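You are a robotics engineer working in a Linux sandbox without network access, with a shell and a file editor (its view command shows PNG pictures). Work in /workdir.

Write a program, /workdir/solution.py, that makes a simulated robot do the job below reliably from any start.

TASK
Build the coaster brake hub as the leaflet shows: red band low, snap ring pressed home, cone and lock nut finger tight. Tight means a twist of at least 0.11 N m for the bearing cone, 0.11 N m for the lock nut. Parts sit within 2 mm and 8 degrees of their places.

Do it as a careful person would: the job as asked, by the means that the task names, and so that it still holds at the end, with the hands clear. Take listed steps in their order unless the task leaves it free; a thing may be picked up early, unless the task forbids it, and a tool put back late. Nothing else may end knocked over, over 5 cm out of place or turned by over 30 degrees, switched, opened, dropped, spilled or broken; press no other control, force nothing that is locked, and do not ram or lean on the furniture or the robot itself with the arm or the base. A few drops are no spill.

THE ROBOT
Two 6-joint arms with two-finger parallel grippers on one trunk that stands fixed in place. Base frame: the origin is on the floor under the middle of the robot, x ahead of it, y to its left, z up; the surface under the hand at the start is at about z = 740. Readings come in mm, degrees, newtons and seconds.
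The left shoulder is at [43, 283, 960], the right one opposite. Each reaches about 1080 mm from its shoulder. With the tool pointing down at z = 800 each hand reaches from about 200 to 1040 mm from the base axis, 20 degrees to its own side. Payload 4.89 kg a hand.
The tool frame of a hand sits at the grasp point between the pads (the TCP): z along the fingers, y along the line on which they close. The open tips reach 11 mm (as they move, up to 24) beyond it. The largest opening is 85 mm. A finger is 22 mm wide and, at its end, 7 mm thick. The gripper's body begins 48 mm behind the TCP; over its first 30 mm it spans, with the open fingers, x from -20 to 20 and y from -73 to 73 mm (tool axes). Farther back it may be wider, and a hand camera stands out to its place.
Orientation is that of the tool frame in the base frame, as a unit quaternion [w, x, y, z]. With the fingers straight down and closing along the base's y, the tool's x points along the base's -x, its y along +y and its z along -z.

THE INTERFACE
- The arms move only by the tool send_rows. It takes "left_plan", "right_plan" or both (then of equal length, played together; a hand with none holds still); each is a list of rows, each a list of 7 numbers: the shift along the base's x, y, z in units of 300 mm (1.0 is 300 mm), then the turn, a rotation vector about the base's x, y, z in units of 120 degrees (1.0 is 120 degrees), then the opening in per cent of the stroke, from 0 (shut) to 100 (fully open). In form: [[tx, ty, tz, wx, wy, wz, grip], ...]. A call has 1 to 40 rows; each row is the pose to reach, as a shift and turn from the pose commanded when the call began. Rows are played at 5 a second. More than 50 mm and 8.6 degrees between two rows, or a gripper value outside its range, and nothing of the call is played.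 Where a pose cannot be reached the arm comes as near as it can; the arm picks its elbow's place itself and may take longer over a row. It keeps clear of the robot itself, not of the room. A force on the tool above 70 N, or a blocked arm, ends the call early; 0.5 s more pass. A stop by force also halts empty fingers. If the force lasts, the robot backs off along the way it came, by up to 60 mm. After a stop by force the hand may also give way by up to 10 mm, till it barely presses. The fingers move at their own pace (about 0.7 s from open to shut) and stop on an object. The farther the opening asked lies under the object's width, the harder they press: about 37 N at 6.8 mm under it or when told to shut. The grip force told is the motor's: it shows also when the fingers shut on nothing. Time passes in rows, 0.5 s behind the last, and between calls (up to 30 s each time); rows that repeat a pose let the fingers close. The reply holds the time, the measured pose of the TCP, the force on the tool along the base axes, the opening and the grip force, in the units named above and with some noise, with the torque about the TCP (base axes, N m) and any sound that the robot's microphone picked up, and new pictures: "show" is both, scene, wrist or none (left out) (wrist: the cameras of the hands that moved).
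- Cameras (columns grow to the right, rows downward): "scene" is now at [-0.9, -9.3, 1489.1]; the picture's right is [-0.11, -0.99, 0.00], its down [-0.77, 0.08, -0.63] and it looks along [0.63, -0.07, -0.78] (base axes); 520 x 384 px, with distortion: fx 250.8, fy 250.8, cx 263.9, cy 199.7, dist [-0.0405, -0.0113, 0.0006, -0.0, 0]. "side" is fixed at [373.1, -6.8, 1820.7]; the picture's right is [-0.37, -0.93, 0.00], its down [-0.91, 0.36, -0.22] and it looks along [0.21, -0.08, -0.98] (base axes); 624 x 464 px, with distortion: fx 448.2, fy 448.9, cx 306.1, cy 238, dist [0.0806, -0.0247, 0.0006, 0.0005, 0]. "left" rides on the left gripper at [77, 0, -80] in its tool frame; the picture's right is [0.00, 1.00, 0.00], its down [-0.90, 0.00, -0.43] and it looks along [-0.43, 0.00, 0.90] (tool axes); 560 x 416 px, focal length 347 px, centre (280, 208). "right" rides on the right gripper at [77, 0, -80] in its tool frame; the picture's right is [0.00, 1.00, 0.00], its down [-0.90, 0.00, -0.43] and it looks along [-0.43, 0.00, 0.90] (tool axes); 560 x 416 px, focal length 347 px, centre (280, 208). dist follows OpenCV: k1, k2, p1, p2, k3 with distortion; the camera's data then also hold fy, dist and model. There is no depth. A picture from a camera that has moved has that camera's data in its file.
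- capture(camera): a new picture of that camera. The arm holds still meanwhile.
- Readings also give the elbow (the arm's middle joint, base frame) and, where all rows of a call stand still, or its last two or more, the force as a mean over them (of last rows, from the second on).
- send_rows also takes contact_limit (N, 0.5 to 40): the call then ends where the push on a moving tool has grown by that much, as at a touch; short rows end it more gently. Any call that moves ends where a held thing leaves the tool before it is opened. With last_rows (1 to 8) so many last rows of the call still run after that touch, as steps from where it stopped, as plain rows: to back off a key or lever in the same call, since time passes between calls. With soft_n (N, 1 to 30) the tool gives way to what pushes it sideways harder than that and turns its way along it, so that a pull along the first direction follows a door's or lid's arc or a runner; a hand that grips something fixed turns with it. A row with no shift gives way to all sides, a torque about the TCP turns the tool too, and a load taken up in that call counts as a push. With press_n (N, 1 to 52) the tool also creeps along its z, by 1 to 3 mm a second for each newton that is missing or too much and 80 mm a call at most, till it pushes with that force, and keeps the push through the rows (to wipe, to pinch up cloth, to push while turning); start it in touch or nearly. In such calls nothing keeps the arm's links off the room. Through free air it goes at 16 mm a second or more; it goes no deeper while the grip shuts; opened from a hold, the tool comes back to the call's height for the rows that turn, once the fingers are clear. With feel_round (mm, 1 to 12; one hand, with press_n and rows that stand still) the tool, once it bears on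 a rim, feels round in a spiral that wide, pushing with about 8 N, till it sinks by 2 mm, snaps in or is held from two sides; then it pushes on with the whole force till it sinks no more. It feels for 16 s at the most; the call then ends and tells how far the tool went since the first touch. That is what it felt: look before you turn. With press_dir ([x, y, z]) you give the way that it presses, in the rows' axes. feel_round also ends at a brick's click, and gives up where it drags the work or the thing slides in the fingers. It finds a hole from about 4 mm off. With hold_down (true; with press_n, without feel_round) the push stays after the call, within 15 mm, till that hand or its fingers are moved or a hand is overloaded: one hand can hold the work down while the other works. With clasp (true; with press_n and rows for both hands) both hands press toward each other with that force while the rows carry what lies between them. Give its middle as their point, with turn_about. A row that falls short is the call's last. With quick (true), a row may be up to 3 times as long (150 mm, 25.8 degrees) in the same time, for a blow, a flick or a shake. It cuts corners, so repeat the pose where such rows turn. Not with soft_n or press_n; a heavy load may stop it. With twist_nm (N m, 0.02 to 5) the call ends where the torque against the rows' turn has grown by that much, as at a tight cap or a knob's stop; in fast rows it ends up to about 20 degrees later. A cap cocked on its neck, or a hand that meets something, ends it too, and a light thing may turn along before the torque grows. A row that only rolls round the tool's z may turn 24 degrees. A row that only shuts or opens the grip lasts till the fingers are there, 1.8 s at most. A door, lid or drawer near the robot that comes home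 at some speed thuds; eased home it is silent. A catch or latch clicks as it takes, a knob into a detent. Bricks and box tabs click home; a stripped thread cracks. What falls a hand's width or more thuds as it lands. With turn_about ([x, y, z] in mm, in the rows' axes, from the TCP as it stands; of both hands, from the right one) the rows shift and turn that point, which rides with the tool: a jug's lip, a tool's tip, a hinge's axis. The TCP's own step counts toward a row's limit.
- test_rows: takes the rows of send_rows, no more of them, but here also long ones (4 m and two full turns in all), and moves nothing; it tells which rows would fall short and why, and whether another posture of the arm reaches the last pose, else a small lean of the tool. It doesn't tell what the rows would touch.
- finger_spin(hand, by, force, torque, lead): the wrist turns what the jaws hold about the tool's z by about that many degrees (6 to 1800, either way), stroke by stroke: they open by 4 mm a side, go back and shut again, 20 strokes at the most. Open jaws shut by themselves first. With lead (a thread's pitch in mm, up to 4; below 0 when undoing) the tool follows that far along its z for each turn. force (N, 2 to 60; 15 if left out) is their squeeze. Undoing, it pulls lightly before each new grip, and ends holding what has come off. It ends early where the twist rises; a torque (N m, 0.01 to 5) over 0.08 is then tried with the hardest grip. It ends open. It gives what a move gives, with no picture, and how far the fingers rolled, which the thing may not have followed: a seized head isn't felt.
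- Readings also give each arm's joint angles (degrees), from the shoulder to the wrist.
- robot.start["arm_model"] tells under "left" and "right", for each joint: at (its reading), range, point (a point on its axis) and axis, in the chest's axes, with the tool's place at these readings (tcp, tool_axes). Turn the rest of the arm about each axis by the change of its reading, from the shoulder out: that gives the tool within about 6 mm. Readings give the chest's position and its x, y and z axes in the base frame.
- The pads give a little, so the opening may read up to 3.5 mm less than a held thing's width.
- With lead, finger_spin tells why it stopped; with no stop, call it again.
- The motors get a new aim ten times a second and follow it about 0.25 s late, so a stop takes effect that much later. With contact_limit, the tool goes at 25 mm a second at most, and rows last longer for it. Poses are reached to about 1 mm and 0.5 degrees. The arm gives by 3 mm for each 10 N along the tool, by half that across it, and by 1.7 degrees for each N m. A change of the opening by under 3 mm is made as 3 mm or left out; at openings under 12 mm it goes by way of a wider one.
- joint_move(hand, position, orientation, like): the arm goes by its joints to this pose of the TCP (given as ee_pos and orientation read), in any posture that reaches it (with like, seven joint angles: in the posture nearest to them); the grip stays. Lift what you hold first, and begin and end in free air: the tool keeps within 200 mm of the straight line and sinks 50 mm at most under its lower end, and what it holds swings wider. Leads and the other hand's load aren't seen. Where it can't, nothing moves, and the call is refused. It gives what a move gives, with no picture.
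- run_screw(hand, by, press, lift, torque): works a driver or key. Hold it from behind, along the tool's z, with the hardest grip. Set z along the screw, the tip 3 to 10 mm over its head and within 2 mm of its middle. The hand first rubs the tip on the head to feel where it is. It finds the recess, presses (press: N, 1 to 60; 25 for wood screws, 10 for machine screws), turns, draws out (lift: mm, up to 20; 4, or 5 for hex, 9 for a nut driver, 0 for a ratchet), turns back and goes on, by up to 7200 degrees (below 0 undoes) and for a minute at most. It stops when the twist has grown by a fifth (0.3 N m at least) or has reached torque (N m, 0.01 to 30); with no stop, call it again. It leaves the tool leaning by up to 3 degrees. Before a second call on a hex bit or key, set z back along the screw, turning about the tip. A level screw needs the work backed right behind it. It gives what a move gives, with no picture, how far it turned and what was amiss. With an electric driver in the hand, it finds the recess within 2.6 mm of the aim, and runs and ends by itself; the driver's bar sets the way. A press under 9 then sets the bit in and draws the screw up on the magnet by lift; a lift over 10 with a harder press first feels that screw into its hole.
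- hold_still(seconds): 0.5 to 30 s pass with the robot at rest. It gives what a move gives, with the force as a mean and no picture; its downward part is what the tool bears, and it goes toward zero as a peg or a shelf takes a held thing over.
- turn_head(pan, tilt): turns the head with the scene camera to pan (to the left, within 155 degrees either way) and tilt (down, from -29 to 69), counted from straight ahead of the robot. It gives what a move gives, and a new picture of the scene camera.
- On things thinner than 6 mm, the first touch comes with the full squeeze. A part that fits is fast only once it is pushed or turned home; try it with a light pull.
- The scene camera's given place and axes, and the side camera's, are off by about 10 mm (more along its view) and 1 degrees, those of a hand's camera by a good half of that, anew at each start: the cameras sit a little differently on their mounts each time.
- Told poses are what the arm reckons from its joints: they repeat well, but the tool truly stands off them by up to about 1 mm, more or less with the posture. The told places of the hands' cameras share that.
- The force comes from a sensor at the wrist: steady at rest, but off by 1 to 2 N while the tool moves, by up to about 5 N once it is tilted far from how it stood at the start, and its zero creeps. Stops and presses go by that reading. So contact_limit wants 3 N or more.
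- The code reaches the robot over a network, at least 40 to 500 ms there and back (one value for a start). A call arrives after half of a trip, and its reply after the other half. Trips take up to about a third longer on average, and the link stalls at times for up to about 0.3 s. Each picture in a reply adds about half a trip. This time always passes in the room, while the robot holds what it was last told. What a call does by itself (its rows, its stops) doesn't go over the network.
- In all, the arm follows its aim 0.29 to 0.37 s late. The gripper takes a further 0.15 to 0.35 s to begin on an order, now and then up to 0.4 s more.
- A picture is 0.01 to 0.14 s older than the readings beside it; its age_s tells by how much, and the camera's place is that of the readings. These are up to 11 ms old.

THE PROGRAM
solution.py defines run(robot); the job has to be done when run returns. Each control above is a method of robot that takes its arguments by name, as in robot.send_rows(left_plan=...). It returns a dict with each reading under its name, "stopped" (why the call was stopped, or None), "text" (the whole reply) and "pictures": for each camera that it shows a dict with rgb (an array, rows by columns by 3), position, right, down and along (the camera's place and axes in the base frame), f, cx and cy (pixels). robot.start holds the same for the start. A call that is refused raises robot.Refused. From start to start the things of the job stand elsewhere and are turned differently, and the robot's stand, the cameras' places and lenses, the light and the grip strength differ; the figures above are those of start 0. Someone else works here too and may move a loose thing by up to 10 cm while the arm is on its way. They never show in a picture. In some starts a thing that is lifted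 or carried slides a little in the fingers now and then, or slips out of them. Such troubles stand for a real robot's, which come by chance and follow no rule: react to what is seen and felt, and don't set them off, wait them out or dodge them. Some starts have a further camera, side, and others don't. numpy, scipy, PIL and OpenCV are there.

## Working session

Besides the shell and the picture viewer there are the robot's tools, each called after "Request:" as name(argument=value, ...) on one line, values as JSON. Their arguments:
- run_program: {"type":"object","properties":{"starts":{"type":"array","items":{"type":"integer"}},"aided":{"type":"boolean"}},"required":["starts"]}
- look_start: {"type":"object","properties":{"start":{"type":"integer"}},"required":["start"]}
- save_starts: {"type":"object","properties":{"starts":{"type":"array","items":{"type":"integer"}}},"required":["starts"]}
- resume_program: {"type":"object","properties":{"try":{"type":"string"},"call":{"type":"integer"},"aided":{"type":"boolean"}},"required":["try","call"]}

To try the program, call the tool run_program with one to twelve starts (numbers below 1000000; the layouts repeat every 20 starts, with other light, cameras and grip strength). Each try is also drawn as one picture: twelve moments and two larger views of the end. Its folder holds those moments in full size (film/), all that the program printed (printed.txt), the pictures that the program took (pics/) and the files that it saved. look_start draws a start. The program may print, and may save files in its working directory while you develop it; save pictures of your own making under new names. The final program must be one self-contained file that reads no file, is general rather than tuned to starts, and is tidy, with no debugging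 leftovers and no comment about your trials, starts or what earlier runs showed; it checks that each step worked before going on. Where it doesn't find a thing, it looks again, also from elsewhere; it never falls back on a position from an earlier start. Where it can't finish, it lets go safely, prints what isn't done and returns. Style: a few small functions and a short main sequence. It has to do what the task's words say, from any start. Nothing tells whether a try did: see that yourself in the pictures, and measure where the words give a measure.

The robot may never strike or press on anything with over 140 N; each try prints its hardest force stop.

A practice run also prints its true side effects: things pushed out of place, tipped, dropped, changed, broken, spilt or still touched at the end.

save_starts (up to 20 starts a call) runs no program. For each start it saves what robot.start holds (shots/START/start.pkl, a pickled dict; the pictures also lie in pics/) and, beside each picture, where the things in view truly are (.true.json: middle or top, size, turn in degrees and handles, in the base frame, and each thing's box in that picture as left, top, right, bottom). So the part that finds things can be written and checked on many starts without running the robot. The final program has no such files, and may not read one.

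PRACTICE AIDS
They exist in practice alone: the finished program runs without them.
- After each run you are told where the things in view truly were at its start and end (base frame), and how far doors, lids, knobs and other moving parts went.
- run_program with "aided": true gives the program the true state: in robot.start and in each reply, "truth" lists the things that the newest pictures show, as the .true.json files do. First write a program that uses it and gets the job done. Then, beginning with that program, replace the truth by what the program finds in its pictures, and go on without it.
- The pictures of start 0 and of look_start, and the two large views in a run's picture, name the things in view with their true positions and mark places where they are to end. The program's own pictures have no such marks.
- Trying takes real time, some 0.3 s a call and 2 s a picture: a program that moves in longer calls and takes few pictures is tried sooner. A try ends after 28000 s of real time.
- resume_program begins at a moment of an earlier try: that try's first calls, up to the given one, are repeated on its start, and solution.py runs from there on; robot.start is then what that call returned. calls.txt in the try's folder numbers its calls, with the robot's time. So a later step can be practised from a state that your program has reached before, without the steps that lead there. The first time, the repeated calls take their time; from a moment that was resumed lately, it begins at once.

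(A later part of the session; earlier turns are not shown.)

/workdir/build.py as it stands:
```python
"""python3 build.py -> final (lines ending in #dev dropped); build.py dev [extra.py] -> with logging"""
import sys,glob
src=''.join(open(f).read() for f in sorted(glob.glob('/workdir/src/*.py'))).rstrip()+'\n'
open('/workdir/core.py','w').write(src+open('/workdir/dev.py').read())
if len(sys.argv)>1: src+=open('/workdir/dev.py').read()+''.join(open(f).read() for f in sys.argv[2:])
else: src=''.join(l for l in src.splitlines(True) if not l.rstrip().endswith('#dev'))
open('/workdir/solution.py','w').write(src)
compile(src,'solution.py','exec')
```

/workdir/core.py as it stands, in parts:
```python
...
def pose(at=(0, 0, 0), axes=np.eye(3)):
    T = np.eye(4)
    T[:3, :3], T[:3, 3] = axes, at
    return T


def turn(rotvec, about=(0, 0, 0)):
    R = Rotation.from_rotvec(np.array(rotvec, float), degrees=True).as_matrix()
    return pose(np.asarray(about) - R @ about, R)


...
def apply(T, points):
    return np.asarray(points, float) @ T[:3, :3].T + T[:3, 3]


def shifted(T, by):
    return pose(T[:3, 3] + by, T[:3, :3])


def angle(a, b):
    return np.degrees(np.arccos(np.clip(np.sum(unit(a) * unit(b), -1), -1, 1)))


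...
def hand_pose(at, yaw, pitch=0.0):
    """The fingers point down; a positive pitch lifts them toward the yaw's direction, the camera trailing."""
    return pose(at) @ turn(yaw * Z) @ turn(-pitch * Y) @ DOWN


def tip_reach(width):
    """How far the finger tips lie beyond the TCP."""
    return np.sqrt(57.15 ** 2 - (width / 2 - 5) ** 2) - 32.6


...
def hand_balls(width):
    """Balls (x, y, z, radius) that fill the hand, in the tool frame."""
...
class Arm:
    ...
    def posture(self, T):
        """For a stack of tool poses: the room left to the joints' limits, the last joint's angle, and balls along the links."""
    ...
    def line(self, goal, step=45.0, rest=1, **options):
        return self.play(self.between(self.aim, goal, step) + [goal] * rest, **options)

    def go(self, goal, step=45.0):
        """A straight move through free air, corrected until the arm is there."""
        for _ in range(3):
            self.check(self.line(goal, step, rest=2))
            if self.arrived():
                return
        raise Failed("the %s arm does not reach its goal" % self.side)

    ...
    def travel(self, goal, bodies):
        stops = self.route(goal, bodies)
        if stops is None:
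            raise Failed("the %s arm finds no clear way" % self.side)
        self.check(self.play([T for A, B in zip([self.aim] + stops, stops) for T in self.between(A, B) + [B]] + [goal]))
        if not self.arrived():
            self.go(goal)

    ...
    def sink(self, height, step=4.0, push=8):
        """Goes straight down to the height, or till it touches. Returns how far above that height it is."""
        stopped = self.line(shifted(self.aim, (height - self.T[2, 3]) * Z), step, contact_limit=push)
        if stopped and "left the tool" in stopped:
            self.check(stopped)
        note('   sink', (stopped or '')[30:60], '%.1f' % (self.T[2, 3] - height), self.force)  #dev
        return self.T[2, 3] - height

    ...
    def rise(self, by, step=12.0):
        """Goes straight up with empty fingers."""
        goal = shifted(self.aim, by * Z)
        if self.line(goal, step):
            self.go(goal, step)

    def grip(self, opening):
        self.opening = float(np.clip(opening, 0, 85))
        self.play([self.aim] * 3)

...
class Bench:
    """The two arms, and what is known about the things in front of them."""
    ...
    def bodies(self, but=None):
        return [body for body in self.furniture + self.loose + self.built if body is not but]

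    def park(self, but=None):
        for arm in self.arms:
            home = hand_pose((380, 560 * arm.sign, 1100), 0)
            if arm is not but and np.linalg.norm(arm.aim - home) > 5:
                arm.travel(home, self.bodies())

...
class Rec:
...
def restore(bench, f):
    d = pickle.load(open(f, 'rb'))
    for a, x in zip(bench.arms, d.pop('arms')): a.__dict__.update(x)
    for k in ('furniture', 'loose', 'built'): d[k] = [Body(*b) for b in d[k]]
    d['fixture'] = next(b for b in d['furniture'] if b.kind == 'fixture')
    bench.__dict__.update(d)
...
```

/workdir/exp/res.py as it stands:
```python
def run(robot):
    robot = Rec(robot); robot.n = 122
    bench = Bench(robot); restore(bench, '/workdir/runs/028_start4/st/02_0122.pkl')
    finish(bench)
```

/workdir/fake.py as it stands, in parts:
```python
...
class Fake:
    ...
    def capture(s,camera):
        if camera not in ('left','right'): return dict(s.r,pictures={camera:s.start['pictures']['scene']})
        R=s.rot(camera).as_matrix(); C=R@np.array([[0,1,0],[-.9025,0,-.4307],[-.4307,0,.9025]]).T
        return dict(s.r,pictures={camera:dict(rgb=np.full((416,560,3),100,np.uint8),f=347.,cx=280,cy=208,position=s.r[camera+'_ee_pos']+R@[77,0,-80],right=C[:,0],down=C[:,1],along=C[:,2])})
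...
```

View /workdir/v/m.png

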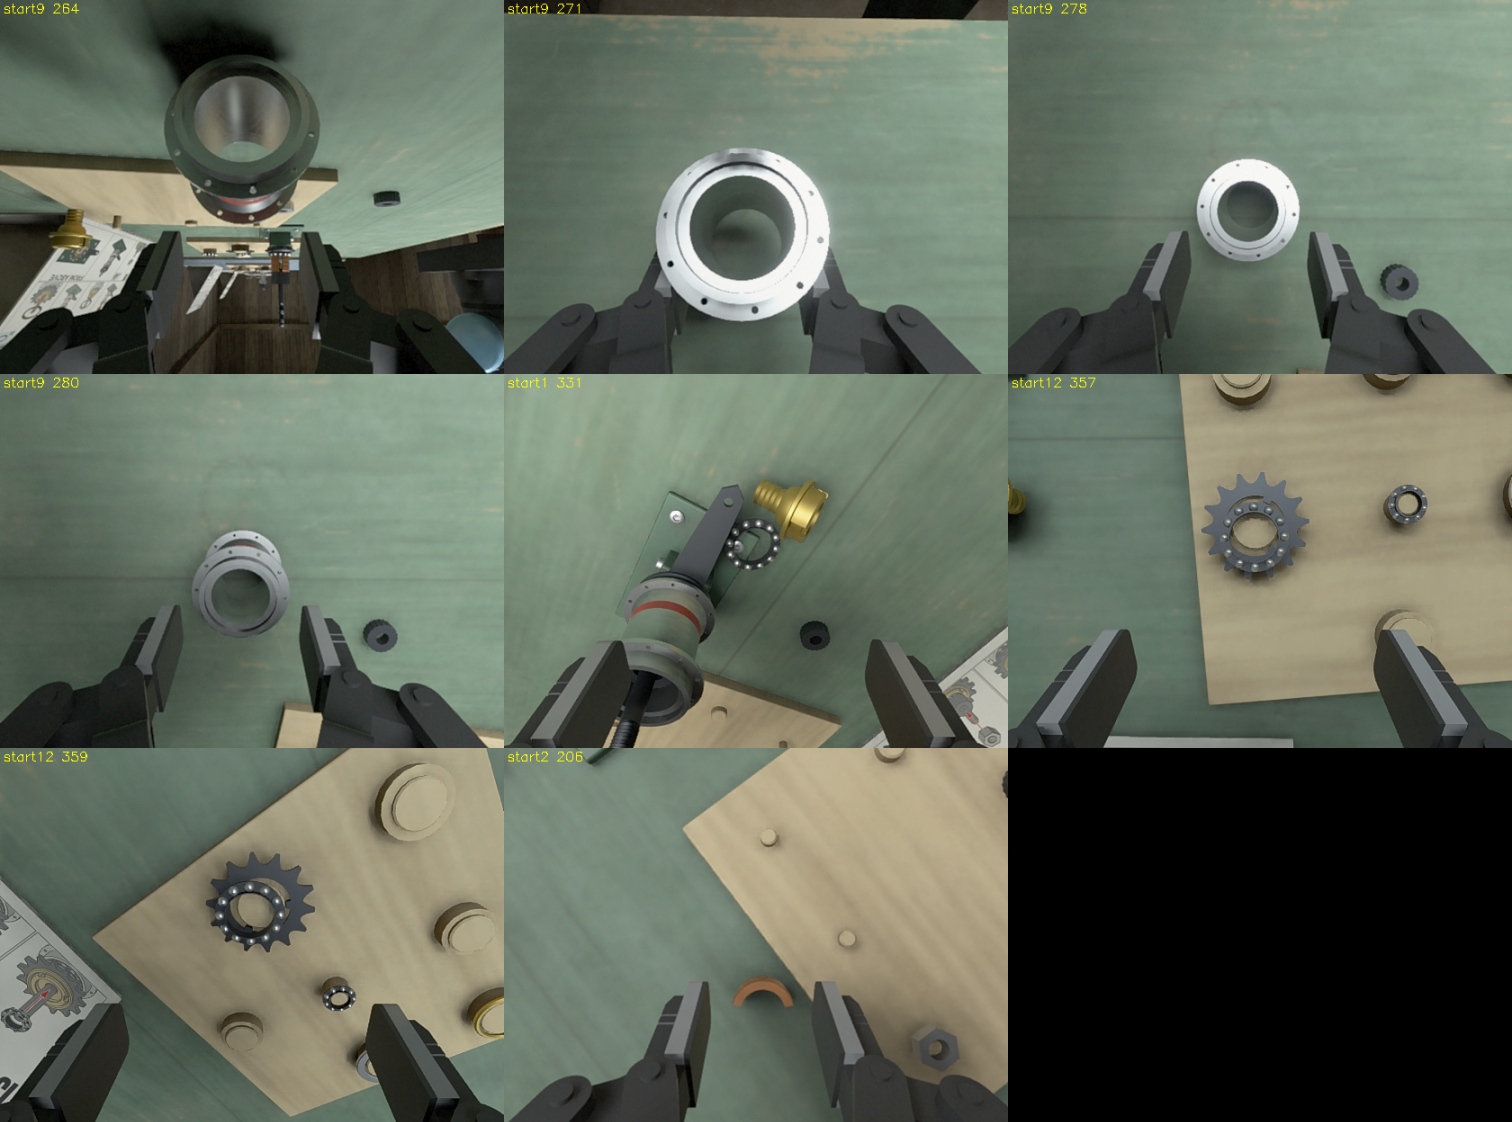

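```bash
cd /workdir && grep 'STEP 3' runs/032_start6/notes.txt | head -1; cat > exp/arch.py <<'E'
def run(robot):
    robot = Rec(robot)
    B = Bench(robot); restore(B, sorted(__import__('glob').glob('/workdir/runs/032_start6/st/03_*'))[0]); b = B.arms[1]
    def tr(tag):
        t = [t for t in robot.capture(camera='side')['truth'] + b.robot.capture(camera='right')['truth'] if t['name'] == 'brake shoe' and t['centre'][1] < -100]
        print(tag, [(x['centre'], x['yaw'], x['tilt'], x['foot_top_z']) for x in t[:1]], b.T[:3, 3], b.force, b.width)
        return t[0]
    B.park(but=b)
    b.grip(0)
    c = np.array([727, -343, 755.]) + [0.5, 0, 0]
    T = hand_pose(c + (tip_reach(0) + 25) * Z, 0)
    b.travel(T, B.bodies())
    b.sink(c[2] + tip_reach(0) + 4); b.sink(c[2] + tip_reach(0) - 5, 0.7, 4)
    tr('touch')
    print(b.line(shifted(b.aim, -45 * Y), 3, press_n=4))
    t = tr('dragged')
    b.rise(30)
    t = tr('up')
    c = np.array(t['centre'], float); yaw = t['yaw']
    b.grip(36)
    for y0 in (yaw,):
        T = hand_pose(c * [1, 1, 0] + 748 * Z, y0, -52) @ pose((0, 0, 3 - tip_reach(26)))
        T = shifted(T, (744 - (apply(T, hand_balls(26)[:, :3])[:, 2] - hand_balls(26)[:, 3]).min()) * Z)
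        G = turn(-(hand_pose((0, 0, 0), y0)[:3, 1]) * 104, c) @ T
        print('tilts', angle(T[:3, 2], -Z), angle(G[:3, 2], -Z), T[:3, 3], G[:3, 3], b.posture(np.array([T, G]))[0])
        b.go(shifted(T, 30 * Z)); b.sink(T[2, 3]); b.grip(18); tr('gripped')
        b.line(shifted(b.aim, 40 * Z), 5); tr('lifted')
        b.go(shifted(G, 40 * Z)); tr('rolled')
        b.sink(G[2, 3] + 14); b.sink(G[2, 3], 1, 4); tr('down')
        b.grip(36); tr('open'); b.rise(30)
        for k in range(6):
            robot.hold_still(seconds=1.3); tr('wait')
E
python3 build.py dev exp/arch.py; ls runs/032_start6/st | head -5
```

```text
[153] STEP 3 brake shoe t=328
00_0063.pkl
01_0092.pkl
02_0125.pkl
03_0153.pkl
03_0214.pkl
```

Request:
resume_program(try="032_start6", call=153, aided=true)

```text
start 6: the program ran to its end; ended at 388 s after 51 calls; force stops 0; side effects: none; picture: runs/033_start6/film.png
truly, at the start (base frame, mm): large dust cover middle [506.0, 296.0, 764.0], turned -119.0 degrees; large ball ring middle [550.0, 374.0, 765.0], turned -119.0 degrees; clutch spring middle [852.0, -305.0, 747.0], turned -75.0 degrees; brake shoe middle [699.0, 52.0, 747.0], turned -95.0 degrees; brake shoe middle [727.0, -343.0, 747.0], turned -6.0 degrees; clutch cone middle [809.0, -91.0, 755.0], turned -147.0 degrees; hub shell middle [830.0, -239.0, 780.0], turned 33.0 degrees; large ball ring middle [696.0, 287.0, 765.0], turned -119.0 degrees; driver middle [780.0, 78.0, 760.0], turned -176.0 degrees; small dust cover middle [670.0, 405.0, 763.0], turned -119.0 degrees; hub sprocket middle [589.0, 250.0, 765.0], turned -119.0 degrees; small ball ring middle [629.0, 331.0, 764.0], turned -119.0 degrees; snap ring middle [592.0, 449.0, 764.0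], turned -119.0 degrees; bearing cone middle [818.0, 24.0, 745.0], turned 7.0 degrees; lock nut middle [591.0, -278.0, 762.0], turned -90.0 degrees; ring board middle [621.0, 332.0, 753.0], turned -119.0 degrees
truly, at the end (base frame, mm): large dust cover middle [650.0, 40.0, 776.0], turned 165.0 degrees; large ball ring middle [651.0, 40.0, 781.0], turned -151.0 degrees; clutch spring middle [650.0, 40.0, 803.0], turned -15.0 degrees; brake shoe middle [699.0, 52.0, 747.0], turned -95.0 degrees; brake shoe middle [721.0, -386.0, 747.0], turned 174.0 degrees; clutch cone middle [809.0, -91.0, 755.0], turned -147.0 degrees; hub shell middle [830.0, -239.0, 780.0], turned 33.0 degrees; large ball ring middle [696.0, 287.0, 765.0], turned -119.0 degrees; driver middle [780.0, 78.0, 760.0], turned -176.0 degrees; small dust cover middle [670.0, 405.0, 763.0], turned -119.0 degrees; hub sprocket middle [589.0, 250.0, 765.0], turned -119.0 degrees; small ball ring middle [629.0, 331.0, 764.0], turned -119.0 degrees; snap ring middle [592.0, 449.0, 764.0], turned -119.0 degrees; bearing cone middle [818.0, 24.0, 745.0], turned 7.0 degrees; lock nut middle [591.0, -278.0, 762.0], turned -90.0 degrees; hub parts board middle [679.0, -213.0, 754.0], turned -90.0 degrees
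touch [([727.0, -343.0, 747.0], -6.0, 90, [740.0, 753.0])] [ 727.41 -342.95  776.8 ] [-0.3 -0.6  3.6] 0.0
None
dragged [([727.0, -386.0, 747.0], -6.0, 90, [740.0, 753.0])] [ 727.11 -387.55  776.5 ] [0.2 1.1 3.8] 0.0
up [([727.0, -387.0, 747.0], -6.0, 90, [740.0, 753.0])] [ 727.31 -387.35  805.1 ] [1.1 0.5 1. ] 0.0
tilts 52.00000000008953 52.00000000008952 [ 743.45 -388.73  766.84] [ 703.88 -384.57  758.25] [  8.02 -11.28]
gripped [([727.0, -387.0, 747.0], -6.0, 90, [740.0, 753.0])] [ 743.61 -388.35  767.  ] [ 2.59 -2.15  1.12] 26.0
lifted [([727.0, -387.0, 786.0], -6.0, 90, [780.0, 793.0])] [ 743.81 -388.45  806.5 ] [ 2.7 -0.9 -0.7] 26.0
rolled [([728.0, -387.0, 787.0], 173.0, 90, [770.0, 804.0])] [ 703.61 -384.35  797.9 ] [-0.34  0.91  0.08] 26.0
down [([728.0, -387.0, 754.0], 173.0, 90, [737.0, 771.0])] [ 704.11 -384.55  765.  ] [ 0.1  0.5 -0.1] 26.0
open [([721.0, -386.0, 747.0], 174.0, 90, [738.0, 756.0])] [ 704.11 -384.55  765.  ] [-0.16  0.81 -0.47] 36.0
wait [([721.0, -386.0, 747.0], 174.0, 90, [738.0, 755.0])] [ 704.01 -384.65  794.7 ] [-0.2  0.8 -1.4] 36.0
wait [([721.0, -386.0, 747.0], 174.0, 90, [738.0, 755.0])] [ 704.01 -384.65  794.7 ] [-0.2  0.8 -1.4] 36.0
wait [([721.0, -386.0, 747.0], 174.0, 90, [738.0, 755.0])] [ 704.01 -384.65  794.7 ] [-0.2  0.8 -1.4] 36.0
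wait [([721.0, -386.0, 747.0], 174.0, 90, [738.0, 755.0])] [ 704.01 -384.65  794.7 ] [-0.2  0.8 -1.4] 36.0
wait [([721.0, -386.0, 747.0], 174.0, 90, [738.0, 755.0])] [ 704.01 -384.65  794.7 ] [-0.2  0.8 -1.4] 36.0
wait [([721.0, -386.0, 747.0], 174.0, 90, [738.0, 755.0])] [ 704.01 -384.65  794.7 ] [-0.2  0.8 -1.4] 36.0
```

```bash
cd /workdir
for r in 032_start{1,2,6,9,10,12,13,19}; do echo $r $(grep -h '  seat ' runs/$r/notes.txt | head -8 | sed 's/.*\[\(.*\)\]/\1/' | awk '{printf "%s ", $2}') '| snap:' $(grep -h '  seat snap' runs/$r/notes.txt | sed 's/.*\[\(.*\)\]/\1/' | awk '{printf "%s ", $2}') '| found:' $(grep -h '  found' runs/$r/notes.txt | head -7 | grep -o ' [0-9]\.[0-9][0-9] \[' | tr -d '[' ); done; grep '  seat snap\|found' runs/032_start1/notes.txt | cut -c1-100 | sed -n 9,16p
```

```text
032_start1 0.73 0.78 0.81 0.69 0.67 0.52 0.34 0.63 | snap: 0.34 0.36 0.43 0. 0.01 0.01 0.01 | found: 1.55 1.25 0.78 1.58 1.52 1.42 1.53
032_start2 0.71 0.78 0.78 0.7 0.64 0.56 0.62 0.64 | snap: 0.62 -0. | found: 1.35 1.43 1.46 1.48 1.43 1.50 1.19
032_start6 0.76 0.8 0.79 0.69 0.69 0.57 0.37 0.64 | snap: 0.37 0.41 0. 0. 0. 0. 0.01 | found: 1.25 1.44 0.83 1.57 1.46 1.47 1.61
032_start9 0.73 0.79 0.75 0.69 0.64 0.56 0.58 0.67 | snap: 0.58 0. | found: 1.30 1.27 1.47 1.24 1.48 1.42 1.24
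032_start10 0.73 0.77 0.79 0.66 0.59 0.52 0.5 0.64 | snap: 0.5 | found: 1.33 1.58 1.60 1.44 1.53 1.62 1.27
032_start12 0.74 0.79 0.78 0.72 0.65 0.57 0.63 0.66 | snap: 0.63 0.01 0. 0.01 0. 0. -0. | found: 1.31 1.43 1.43 1.39 1.46 1.48 1.21
032_start13 0.73 0.77 0.8 0.69 0.65 0.55 0.46 0.67 | snap: 0.46 0.01 0. -0. 0. 0. 0.01 | found: 1.33 1.38 1.43 1.34 1.52 1.57 1.24
032_start19 0.73 0.76 0.83 0.69 0.67 0.56 0.53 0.66 | snap: 0.53 0.03 0.03 0.02 0.03 0.03 0.02 0.03 | found: 1.48 1.48 1.60 1.60 1.52 1.65 1.31
[42]   found clutch spring 1.32 [ 743.89 -402.94  747.  ] tilt 0
[326]   seat snap ring [5.76 0.36]
[326]   found snap ring 0.79 [498.29 316.03 759.47] tilt 9
[326]   found large ball ring 1.16 [680.11  -5.53 749.  ] tilt 0
[378]   seat snap ring [5.   0.43]
[430]   seat snap ring [0. 0.]
[480]   seat snap ring [0.   0.01]
[532]   seat snap ring [0.   0.01]
```

```bash
cd /workdir && wc -l src/*.py && cat build.py ed.py res.sh tr.sh
```

```text
  194 src/a_geometry.py
   85 src/b_kit.py
  247 src/c_arm.py
  190 src/d_vision.py
  235 src/e_find.py
   77 src/f_plan.py
  264 src/g_bench.py
  315 src/h_job.py
 1607 total
"""python3 build.py -> final (lines ending in #dev dropped); build.py dev [extra.py] -> with logging"""
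import sys,glob
src=''.join(open(f).read() for f in sorted(glob.glob('/workdir/src/*.py'))).rstrip()+'\n'
open('/workdir/core.py','w').write(src+open('/workdir/dev.py').read())
if len(sys.argv)>1: src+=open('/workdir/dev.py').read()+''.join(open(f).read() for f in sys.argv[2:])
else: src=''.join(l for l in src.splitlines(True) if not l.rstrip().endswith('#dev'))
open('/workdir/solution.py','w').write(src)
compile(src,'solution.py','exec')
def sub(f,a,b):
    f='/workdir/src/'+f+'.py'; s=open(f).read(); assert s.count(a)==1,(f,a,s.count(a)); open(f,'w').write(s.replace(a,b))
def between(f,a,b,new):
    f='/workdir/src/'+f+'.py'; s=open(f).read(); i=s.index(a); j=s.index(b,i+1) if b else len(s); open(f,'w').write(s[:i]+new+s[j:])
# res.sh RUN CALL : build solution.py that goes on from the dumped state of that call
f=$(ls /workdir/runs/$1/st/*_$(printf %04d $2).pkl | tail -1)
cat > /workdir/exp/res.py <<X
def run(robot):
    robot = Rec(robot); robot.n = $2
    bench = Bench(robot); restore(bench, '$f')
    finish(bench)
X
cd /workdir && python3 build.py dev exp/res.py && echo $f
# tr.sh RUN [before] [which trouble no]
grep -v '  seat \|wiggle' runs/$1/notes.txt | grep -B${2:-12} -m${3:-1} TROUBLE | tail -n $((${2:-12}+1)) | cut -c1-${4:-150}
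```

```bash
cd /workdir && cat src/a_geometry.py src/b_kit.py
```

```text
"""Builds the coaster brake hub of the leaflet. Lengths are in mm, angles in degrees, poses are 4 x 4 matrices."""
import copy
import functools
import itertools

import cv2
import numpy as np
from scipy.optimize import least_squares
from scipy.spatial.transform import Rotation

TABLE = 740.0
X, Y, Z = np.eye(3)


class Failed(Exception):
    """A step did not work."""


# ---------------------------------------------------------------- geometry

def unit(v):
    return v / (np.linalg.norm(v, axis=-1, keepdims=True) + 1e-12)


def pose(at=(0, 0, 0), axes=np.eye(3)):
    T = np.eye(4)
    T[:3, :3], T[:3, 3] = axes, at
    return T


def turn(rotvec, about=(0, 0, 0)):
    R = Rotation.from_rotvec(np.array(rotvec, float), degrees=True).as_matrix()
    return pose(np.asarray(about) - R @ about, R)


def rotvec(T):
    return Rotation.from_matrix(T[..., :3, :3]).as_rotvec(degrees=True)


def inv(T):
    return pose(-T[:3, :3].T @ T[:3, 3], T[:3, :3].T)


def apply(T, points):
    return np.asarray(points, float) @ T[:3, :3].T + T[:3, 3]


def shifted(T, by):
    return pose(T[:3, 3] + by, T[:3, :3])


def angle(a, b):
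    return np.degrees(np.arccos(np.clip(np.sum(unit(a) * unit(b), -1), -1, 1)))


def swing(a, b):
    """The smallest turn that takes direction a to direction b."""
    axis = np.cross(a, b)
    return turn(unit(axis if axis.any() else np.cross(a, [0.6, 0.8, 0.1])) * angle(a, b))


def heading(v):
    return np.degrees(np.arctan2(v[1], v[0]))


def wrap(degrees, period=360):
    return (degrees + period / 2) % period - period / 2


def polar(radius, degrees):
    a = np.radians(degrees)
    return np.stack([radius * np.cos(a), radius * np.sin(a)], -1)


def circle(radius, at=(0, 0)):
    return polar(radius, np.arange(0, 360, 6.0)) + at


def rectangle(x0, x1, y0, y1):
    return np.array([[x0, y0], [x1, y0], [x1, y1], [x0, y1]], float)


class Layer:
    """An outline (anticlockwise, or a radius) with an optional hole, drawn up from z0 to z1."""

    def __init__(self, z0, z1, outline, hole=None):
        self.z0, self.z1 = z0, z1
        self.loops = [circle(o) if np.isscalar(o) else np.array(o, float) for o in (outline, hole) if o is not None]
        self.loops[1:] = [loop[::-1] for loop in self.loops[1:]]
        self.low, high = self.loops[0].min(0) - 2, self.loops[0].max(0) + 2
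        self.cell = max(0.15, (high - self.low).max() / 500)
        mask = np.zeros(np.ceil((high - self.low) / self.cell).astype(int)[::-1] + 1, np.uint8)
        cv2.fillPoly(mask, [np.int32((loop - self.low) / self.cell * 16) for loop in self.loops], 1, shift=4)
        outside, inside = (cv2.distanceTransform(m, cv2.DIST_L2, cv2.DIST_MASK_PRECISE) for m in (1 - mask, mask))
        self.field = (outside - np.maximum(inside - 1, 0)) * self.cell

    def distance(self, p):
        u, v = (p[..., 0] - self.low[0]) / self.cell, (p[..., 1] - self.low[1]) / self.cell
        i, j = np.clip(u, 0, self.field.shape[1] - 1), np.clip(v, 0, self.field.shape[0] - 1)
        flat = self.field[(j + 0.5).astype(int), (i + 0.5).astype(int)]
        beyond = np.hypot(u - i, v - j) * self.cell
        flat = np.where(beyond > 0, np.hypot(beyond + 2, np.maximum(flat - 2, 0)), flat)
        tall = np.maximum(self.z0 - p[..., 2], p[..., 2] - self.z1)
        return np.hypot(np.maximum(flat, 0), np.maximum(tall, 0)) + np.minimum(np.maximum(flat, tall), 0)


class Shape:
    """A solid made of layers, with sample points along its creases and along painted loops (outline, height)."""

    def __init__(self, *layers, spacing=2.0, painted=()):
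        self.layers, self.spacing = [Layer(*layer) for layer in layers], spacing
        points, tangents = ([self.along(loop, z)[k] for loop, z in painted] for k in (0, 1))
        for layer in self.layers:
            for loop, z in itertools.product(layer.loops, (layer.z0, layer.z1)):
                p, t = self.along(loop, z)
                out = np.cross(t, Z)
                solid = sum(self.distance(p + 0.45 * (a * out + b * Z)) < 0 for a in (-1, 1) for b in (-1, 1))
                points.append(p[solid % 2 == 1])
                tangents.append(t[solid % 2 == 1])
        self.points, self.tangents = np.concatenate(points), np.concatenate(tangents)
        self.low, self.high = self.points.min(0), self.points.max(0)
        self.middle = (self.low + self.high) / 2
        self.radius = np.linalg.norm(self.points - self.middle, axis=1).max()

    def along(self, loop, z):
        closed = np.c_[np.r_[loop, loop[:1]], np.full(len(loop) + 1, z)]
        steps = np.diff(closed, axis=0)
        ends = np.r_[0, np.cumsum(np.linalg.norm(steps, axis=1))]
        count = max(20, int(ends[-1] / self.spacing))
        s = (np.arange(count) + 0.5) * ends[-1] / count
        k, t = np.searchsorted(ends, s) - 1, unit(steps)
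        return closed[k] + t[k] * (s - ends[k])[:, None], t[k]

    def distance(self, p):
        return np.minimum.reduce([layer.distance(p) for layer in self.layers])

    def edges(self, eye):
        """Points and tangents of the creases, and of the walls' outlines as seen from the eye."""
        points, tangents = [self.points], [self.tangents]
        for layer in self.layers:
            count = max(1, int((layer.z1 - layer.z0) / self.spacing))
            heights = layer.z0 + (np.arange(count) + 0.5) * (layer.z1 - layer.z0) / count
            for loop in layer.loops:
                step, to_eye = np.roll(loop, -1, 0) - loop, eye[:2] - loop
                facing = step[:, 1] * to_eye[:, 0] > step[:, 0] * to_eye[:, 1]
                for corner in loop[facing != np.roll(facing, 1)]:
                    points.append(np.c_[np.tile(corner, (count, 1)), heights])
                    tangents.append(np.tile(Z, (count, 1)))
        return np.concatenate(points), np.concatenate(tangents)


class Body:
    """A shape at a pose."""

    def __init__(self, kind, T, shape=None):
        self.kind, self.T, self.shape = kind, T, shape or SHAPES[kind]

    @property
    def middle(self):
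        return apply(self.T, self.shape.middle)

    @property
    def lowest(self):
        return apply(self.T, self.shape.points)[:, 2].min()

    def distance(self, points):
        return self.shape.distance(apply(inv(self.T), points))

    def hides(self, points, eye):
        """Which of the points this body hides from the eye."""
        start = apply(inv(self.T), points)
        ray = apply(inv(self.T), eye) - start
        length = np.linalg.norm(ray, axis=1)
        ray = ray / length[:, None] + 1e-9
        a, b = (self.shape.low - start) / ray, (self.shape.high - start) / ray
        first, last = np.maximum(np.minimum(a, b).max(1), 0.6), np.minimum(np.maximum(a, b).min(1), length)
        hit = last > first
        if hit.any():
            t = first[hit, None] + (last - first)[hit, None] * np.linspace(0, 1, 32) ** 1.3
            hit[hit] = self.shape.distance(start[hit, None] + ray[hit, None] * t[..., None]).min(1) < -0.25
        return hit

    def paint(self, mask, project, above=-1e9):
        """Fills in the body's silhouette, leaving out the layers that end below the given height of its own."""
        for layer in self.shape.layers:
            if layer.z1 > above:
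                faces = [[np.int32(np.clip(project(apply(self.T, np.c_[loop, np.full(len(loop), z)])), -3e3, 3e3) * 16)
                          for loop in layer.loops] for z in (layer.z0, layer.z1)]
                for face in faces:
                    cv2.fillPoly(mask, face, 1, shift=4)
                for a, b in zip(*faces):
                    for quad in np.stack([a, np.roll(a, 1, 0), np.roll(b, 1, 0), b], 1):
                        cv2.fillConvexPoly(mask, quad, 1, shift=4)
        return mask

# ---------------------------------------------------------------- the kit

def notched(radius, depth, width):
    """A round outline that steps in by depth at three places."""
    half, inner = (np.degrees(np.arcsin(width / 2 / r)) for r in (radius, radius - depth))
    return np.concatenate([np.r_[polar(radius - depth, np.array([a - inner, a + inner])),
                                 polar(radius, np.linspace(a + half, a + 120 - half, 18))] for a in (0, 120, 240)])


def toothed():
    tooth = ((31.0, -1.6), (31.0, 1.6), (26.8, 5.4), (25.5, 10.0), (25.5, 15.7), (26.8, 20.3))
    return np.array([polar(r, a + k) for k in np.arange(14) * 360 / 14 for r, a in tooth])


# The parts that have a seat on a board: where that is in the board's frame, and the radius of its pedestal.
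SEATS = {
    "ring board": [("hub sprocket", (87.5, 12.5, 24), 20), ("large dust cover", (87.5, -82.5, 22), 17.3),
                   ("small dust cover", (-87.5, 7.5, 22), 19.7), ("large ball ring", (-2.5, -82.5, 22), 16),
                   ("large ball ring", (2.5, 87.5, 22), 16), ("small ball ring", (-2.5, 7.5, 22), 9), ("snap ring", (-87.5, -82.5, 22), 18.5)],
    "parts board": [("lock nut", (65, -87.5, 18), 7.5)],
}
PEDESTALS = {board: [(12, at[2], circle(radius, at[:2])) for _, at, radius in seats] for board, seats in SEATS.items()}
NOTCHES, TABS = notched(17.1, 2.4, 6.8), notched(17.6, 2.6, 5)
SHOE_ARC = np.linspace(-75, 75, 26)
ARM_OUTLINE = [(15, -12.7), (88, -7), (94, 0), (88, 7), (15, 12.7)]
SHAPES = {
    "fixture": Shape((0, 6, rectangle(-60, 60, -35, 35)), (6, 30, rectangle(-22, 22, -18, 18)), (30, 34, 22),
                     (30, 34, ARM_OUTLINE, circle(3, (82.5, 0))), (34, 43.5, 13.5), (43.5, 56, 11), (56, 155.3, 4.75),
                     *[(6, 7.5, circle(5, (x, y))) for x in (-47.5, 47.5) for y in (-23, 23)], spacing=3),
    "ring board": Shape((0, 12, rectangle(-127.5, 127.5, -122.5, 122.5)), *PEDESTALS["ring board"], spacing=8),
    "parts board": Shape((0, 12, rectangle(-110, 110, -122.5, 122.5)), *PEDESTALS["parts board"], (12, 22, circle(7.5, (-75, -2.5))),
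                         *[(12, 28, circle(4.2, at)) for at in ((-52, 83), (-75, -87.5), (-5, -87.5))], spacing=8),
    "leaflet": Shape((-210, 210, [(0, 0), (165, 0), (152, 264)]), spacing=10),
    "large dust cover": Shape((0, 4, 26, 14.3)),
    "large ball ring": Shape((0, 6, 15, 14), (2.4, 3.6, 19.8, 14)),
    "clutch spring": Shape((0, 14, 7.5, 5.9), spacing=1.5),
    "brake shoe": Shape((0, 26, np.r_[polar(16.5, SHOE_ARC), polar(11.5, SHOE_ARC[::-1])]), spacing=1.5),
    "clutch cone": Shape((0, 4, 11, 8.85), (4, 24, 15.3, 8.85)),
    "hub shell": Shape((0, 4, 23.4, 20.5), (4, 9, 23.4, 17), (9, 11.5, 29, 17), (11.5, 58.5, 21.5, 17), (58.5, 61, 29, 17),
                       (61, 66, 23.4, 17), (66, 70, 23.4, 20.5), spacing=3, painted=[(circle(21.5), z) for z in (22, 28)]),
    "driver": Shape((0, 16, 8.2, 5.5), (16, 20, 10.8, 5.5), (20, 26.7, 13, 5.5), (26.7, 29.5, 20.5, 5.5),
                    (29.5, 37, NOTCHES, 5.5), (37, 40, NOTCHES, 12.2)),
    "small dust cover": Shape((0, 3, 24, 17.7)),
    "hub sprocket": Shape((0, 3, toothed(), TABS)),
    "snap ring": Shape((0, 3.5, 21, 17.5)),
    "small ball ring": Shape((0, 5, 7.8, 7), (2, 3, 11.5, 7), spacing=1.5),
    "bearing cone": Shape((0, 11, 12, 5.15), spacing=1.5),
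    "lock nut": Shape((0, 8, polar(10.97, np.arange(0, 360, 60.0)), 5.15), spacing=1.5),
}
KEYS = {"driver": Shape(spacing=0.7, painted=[(NOTCHES, 40)]), "hub sprocket": Shape(spacing=0.7, painted=[(TABS, 3)])}

# The lines along which the pads may bear on a part: the width there, the line's x, and its lowest and highest z.
GRIPS = {
    "large dust cover": [(52, 0, 0, 4)],
    "large ball ring": [(40, 0, 2, 5.4)],
    "clutch spring": [(16, 0, 0, 14)],
    "brake shoe": [(32, 4.3, 0, 26), (31, 6.3, 0, 26)],
    "clutch cone": [(31, 0, 5, 24)],
    "hub shell": [(47, 0, 61, 70), (43, 0, 15, 55)],
    "driver": [(34, 0, 30, 39)],
    "small dust cover": [(48, 0, 0, 3)],
    "hub sprocket": [(61, 0, 0, 3)],
    "snap ring": [(42, 0, 0, 3.5)],
    "small ball ring": [(23, 0, 1, 4)],
    "bearing cone": [(24, 0, 0, 11)],
    "lock nut": [(19, 0, 0, 8)],
}
SPINS = {"brake shoe": [0], "hub sprocket": np.arange(14) * 360 / 14, "lock nut": np.arange(0, 360, 60)}
PHASES = {"lock nut": (0, 20, 40), "hub sprocket": (0, 9, 17)}

ONE_WAY = ("clutch cone", "hub shell", "driver")
LYING = {"clutch spring": [90], "brake shoe": [90], "clutch cone": [90, 180], "hub shell": [90, 180], "driver": [65, 180],
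         "bearing cone": [90], "lock nut": [90]}
LEANING = {kind: [15, 35] if shape.high[2] < 0.5 * shape.high[0] else [15] for kind, shape in SHAPES.items()}
GROUND = ("ring board", "parts board", "fixture")
METALS = {"brake shoe": "copper", "clutch spring": "brass", "driver": "brass", "snap ring": "brass"}
# Per material: middles and spreads of log(red / green), log(blue / green) and log(green), all against the table's paint.
COLOURS = {
    "table": [((0, 0, 0), (0.035, 0.03, 0.35)), ((-0.04, -0.02, -0.7), (0.05, 0.05, 0.35)), ((0.13, -0.02, 0.1), (0.1, 0.03, 0.25))],
    "wood": [((0.29, -0.1, 0.3), (0.035, 0.035, 0.3)), ((0.33, -0.18, -0.25), (0.04, 0.06, 0.3))],
    "steel": [((0.16, 0.19, -0.2), (0.05, 0.07, 0.8)), ((0.06, 0.1, -1.7), (0.12, 0.14, 0.45)), ((0.65, 0.08, -0.4), (0.25, 0.08, 0.5))],
    "brass": [((0.35, -0.58, -0.1), (0.07, 0.22, 0.6))],
    "copper": [((0.6, -0.37, -0.5), (0.11, 0.17, 0.55))],
}
```

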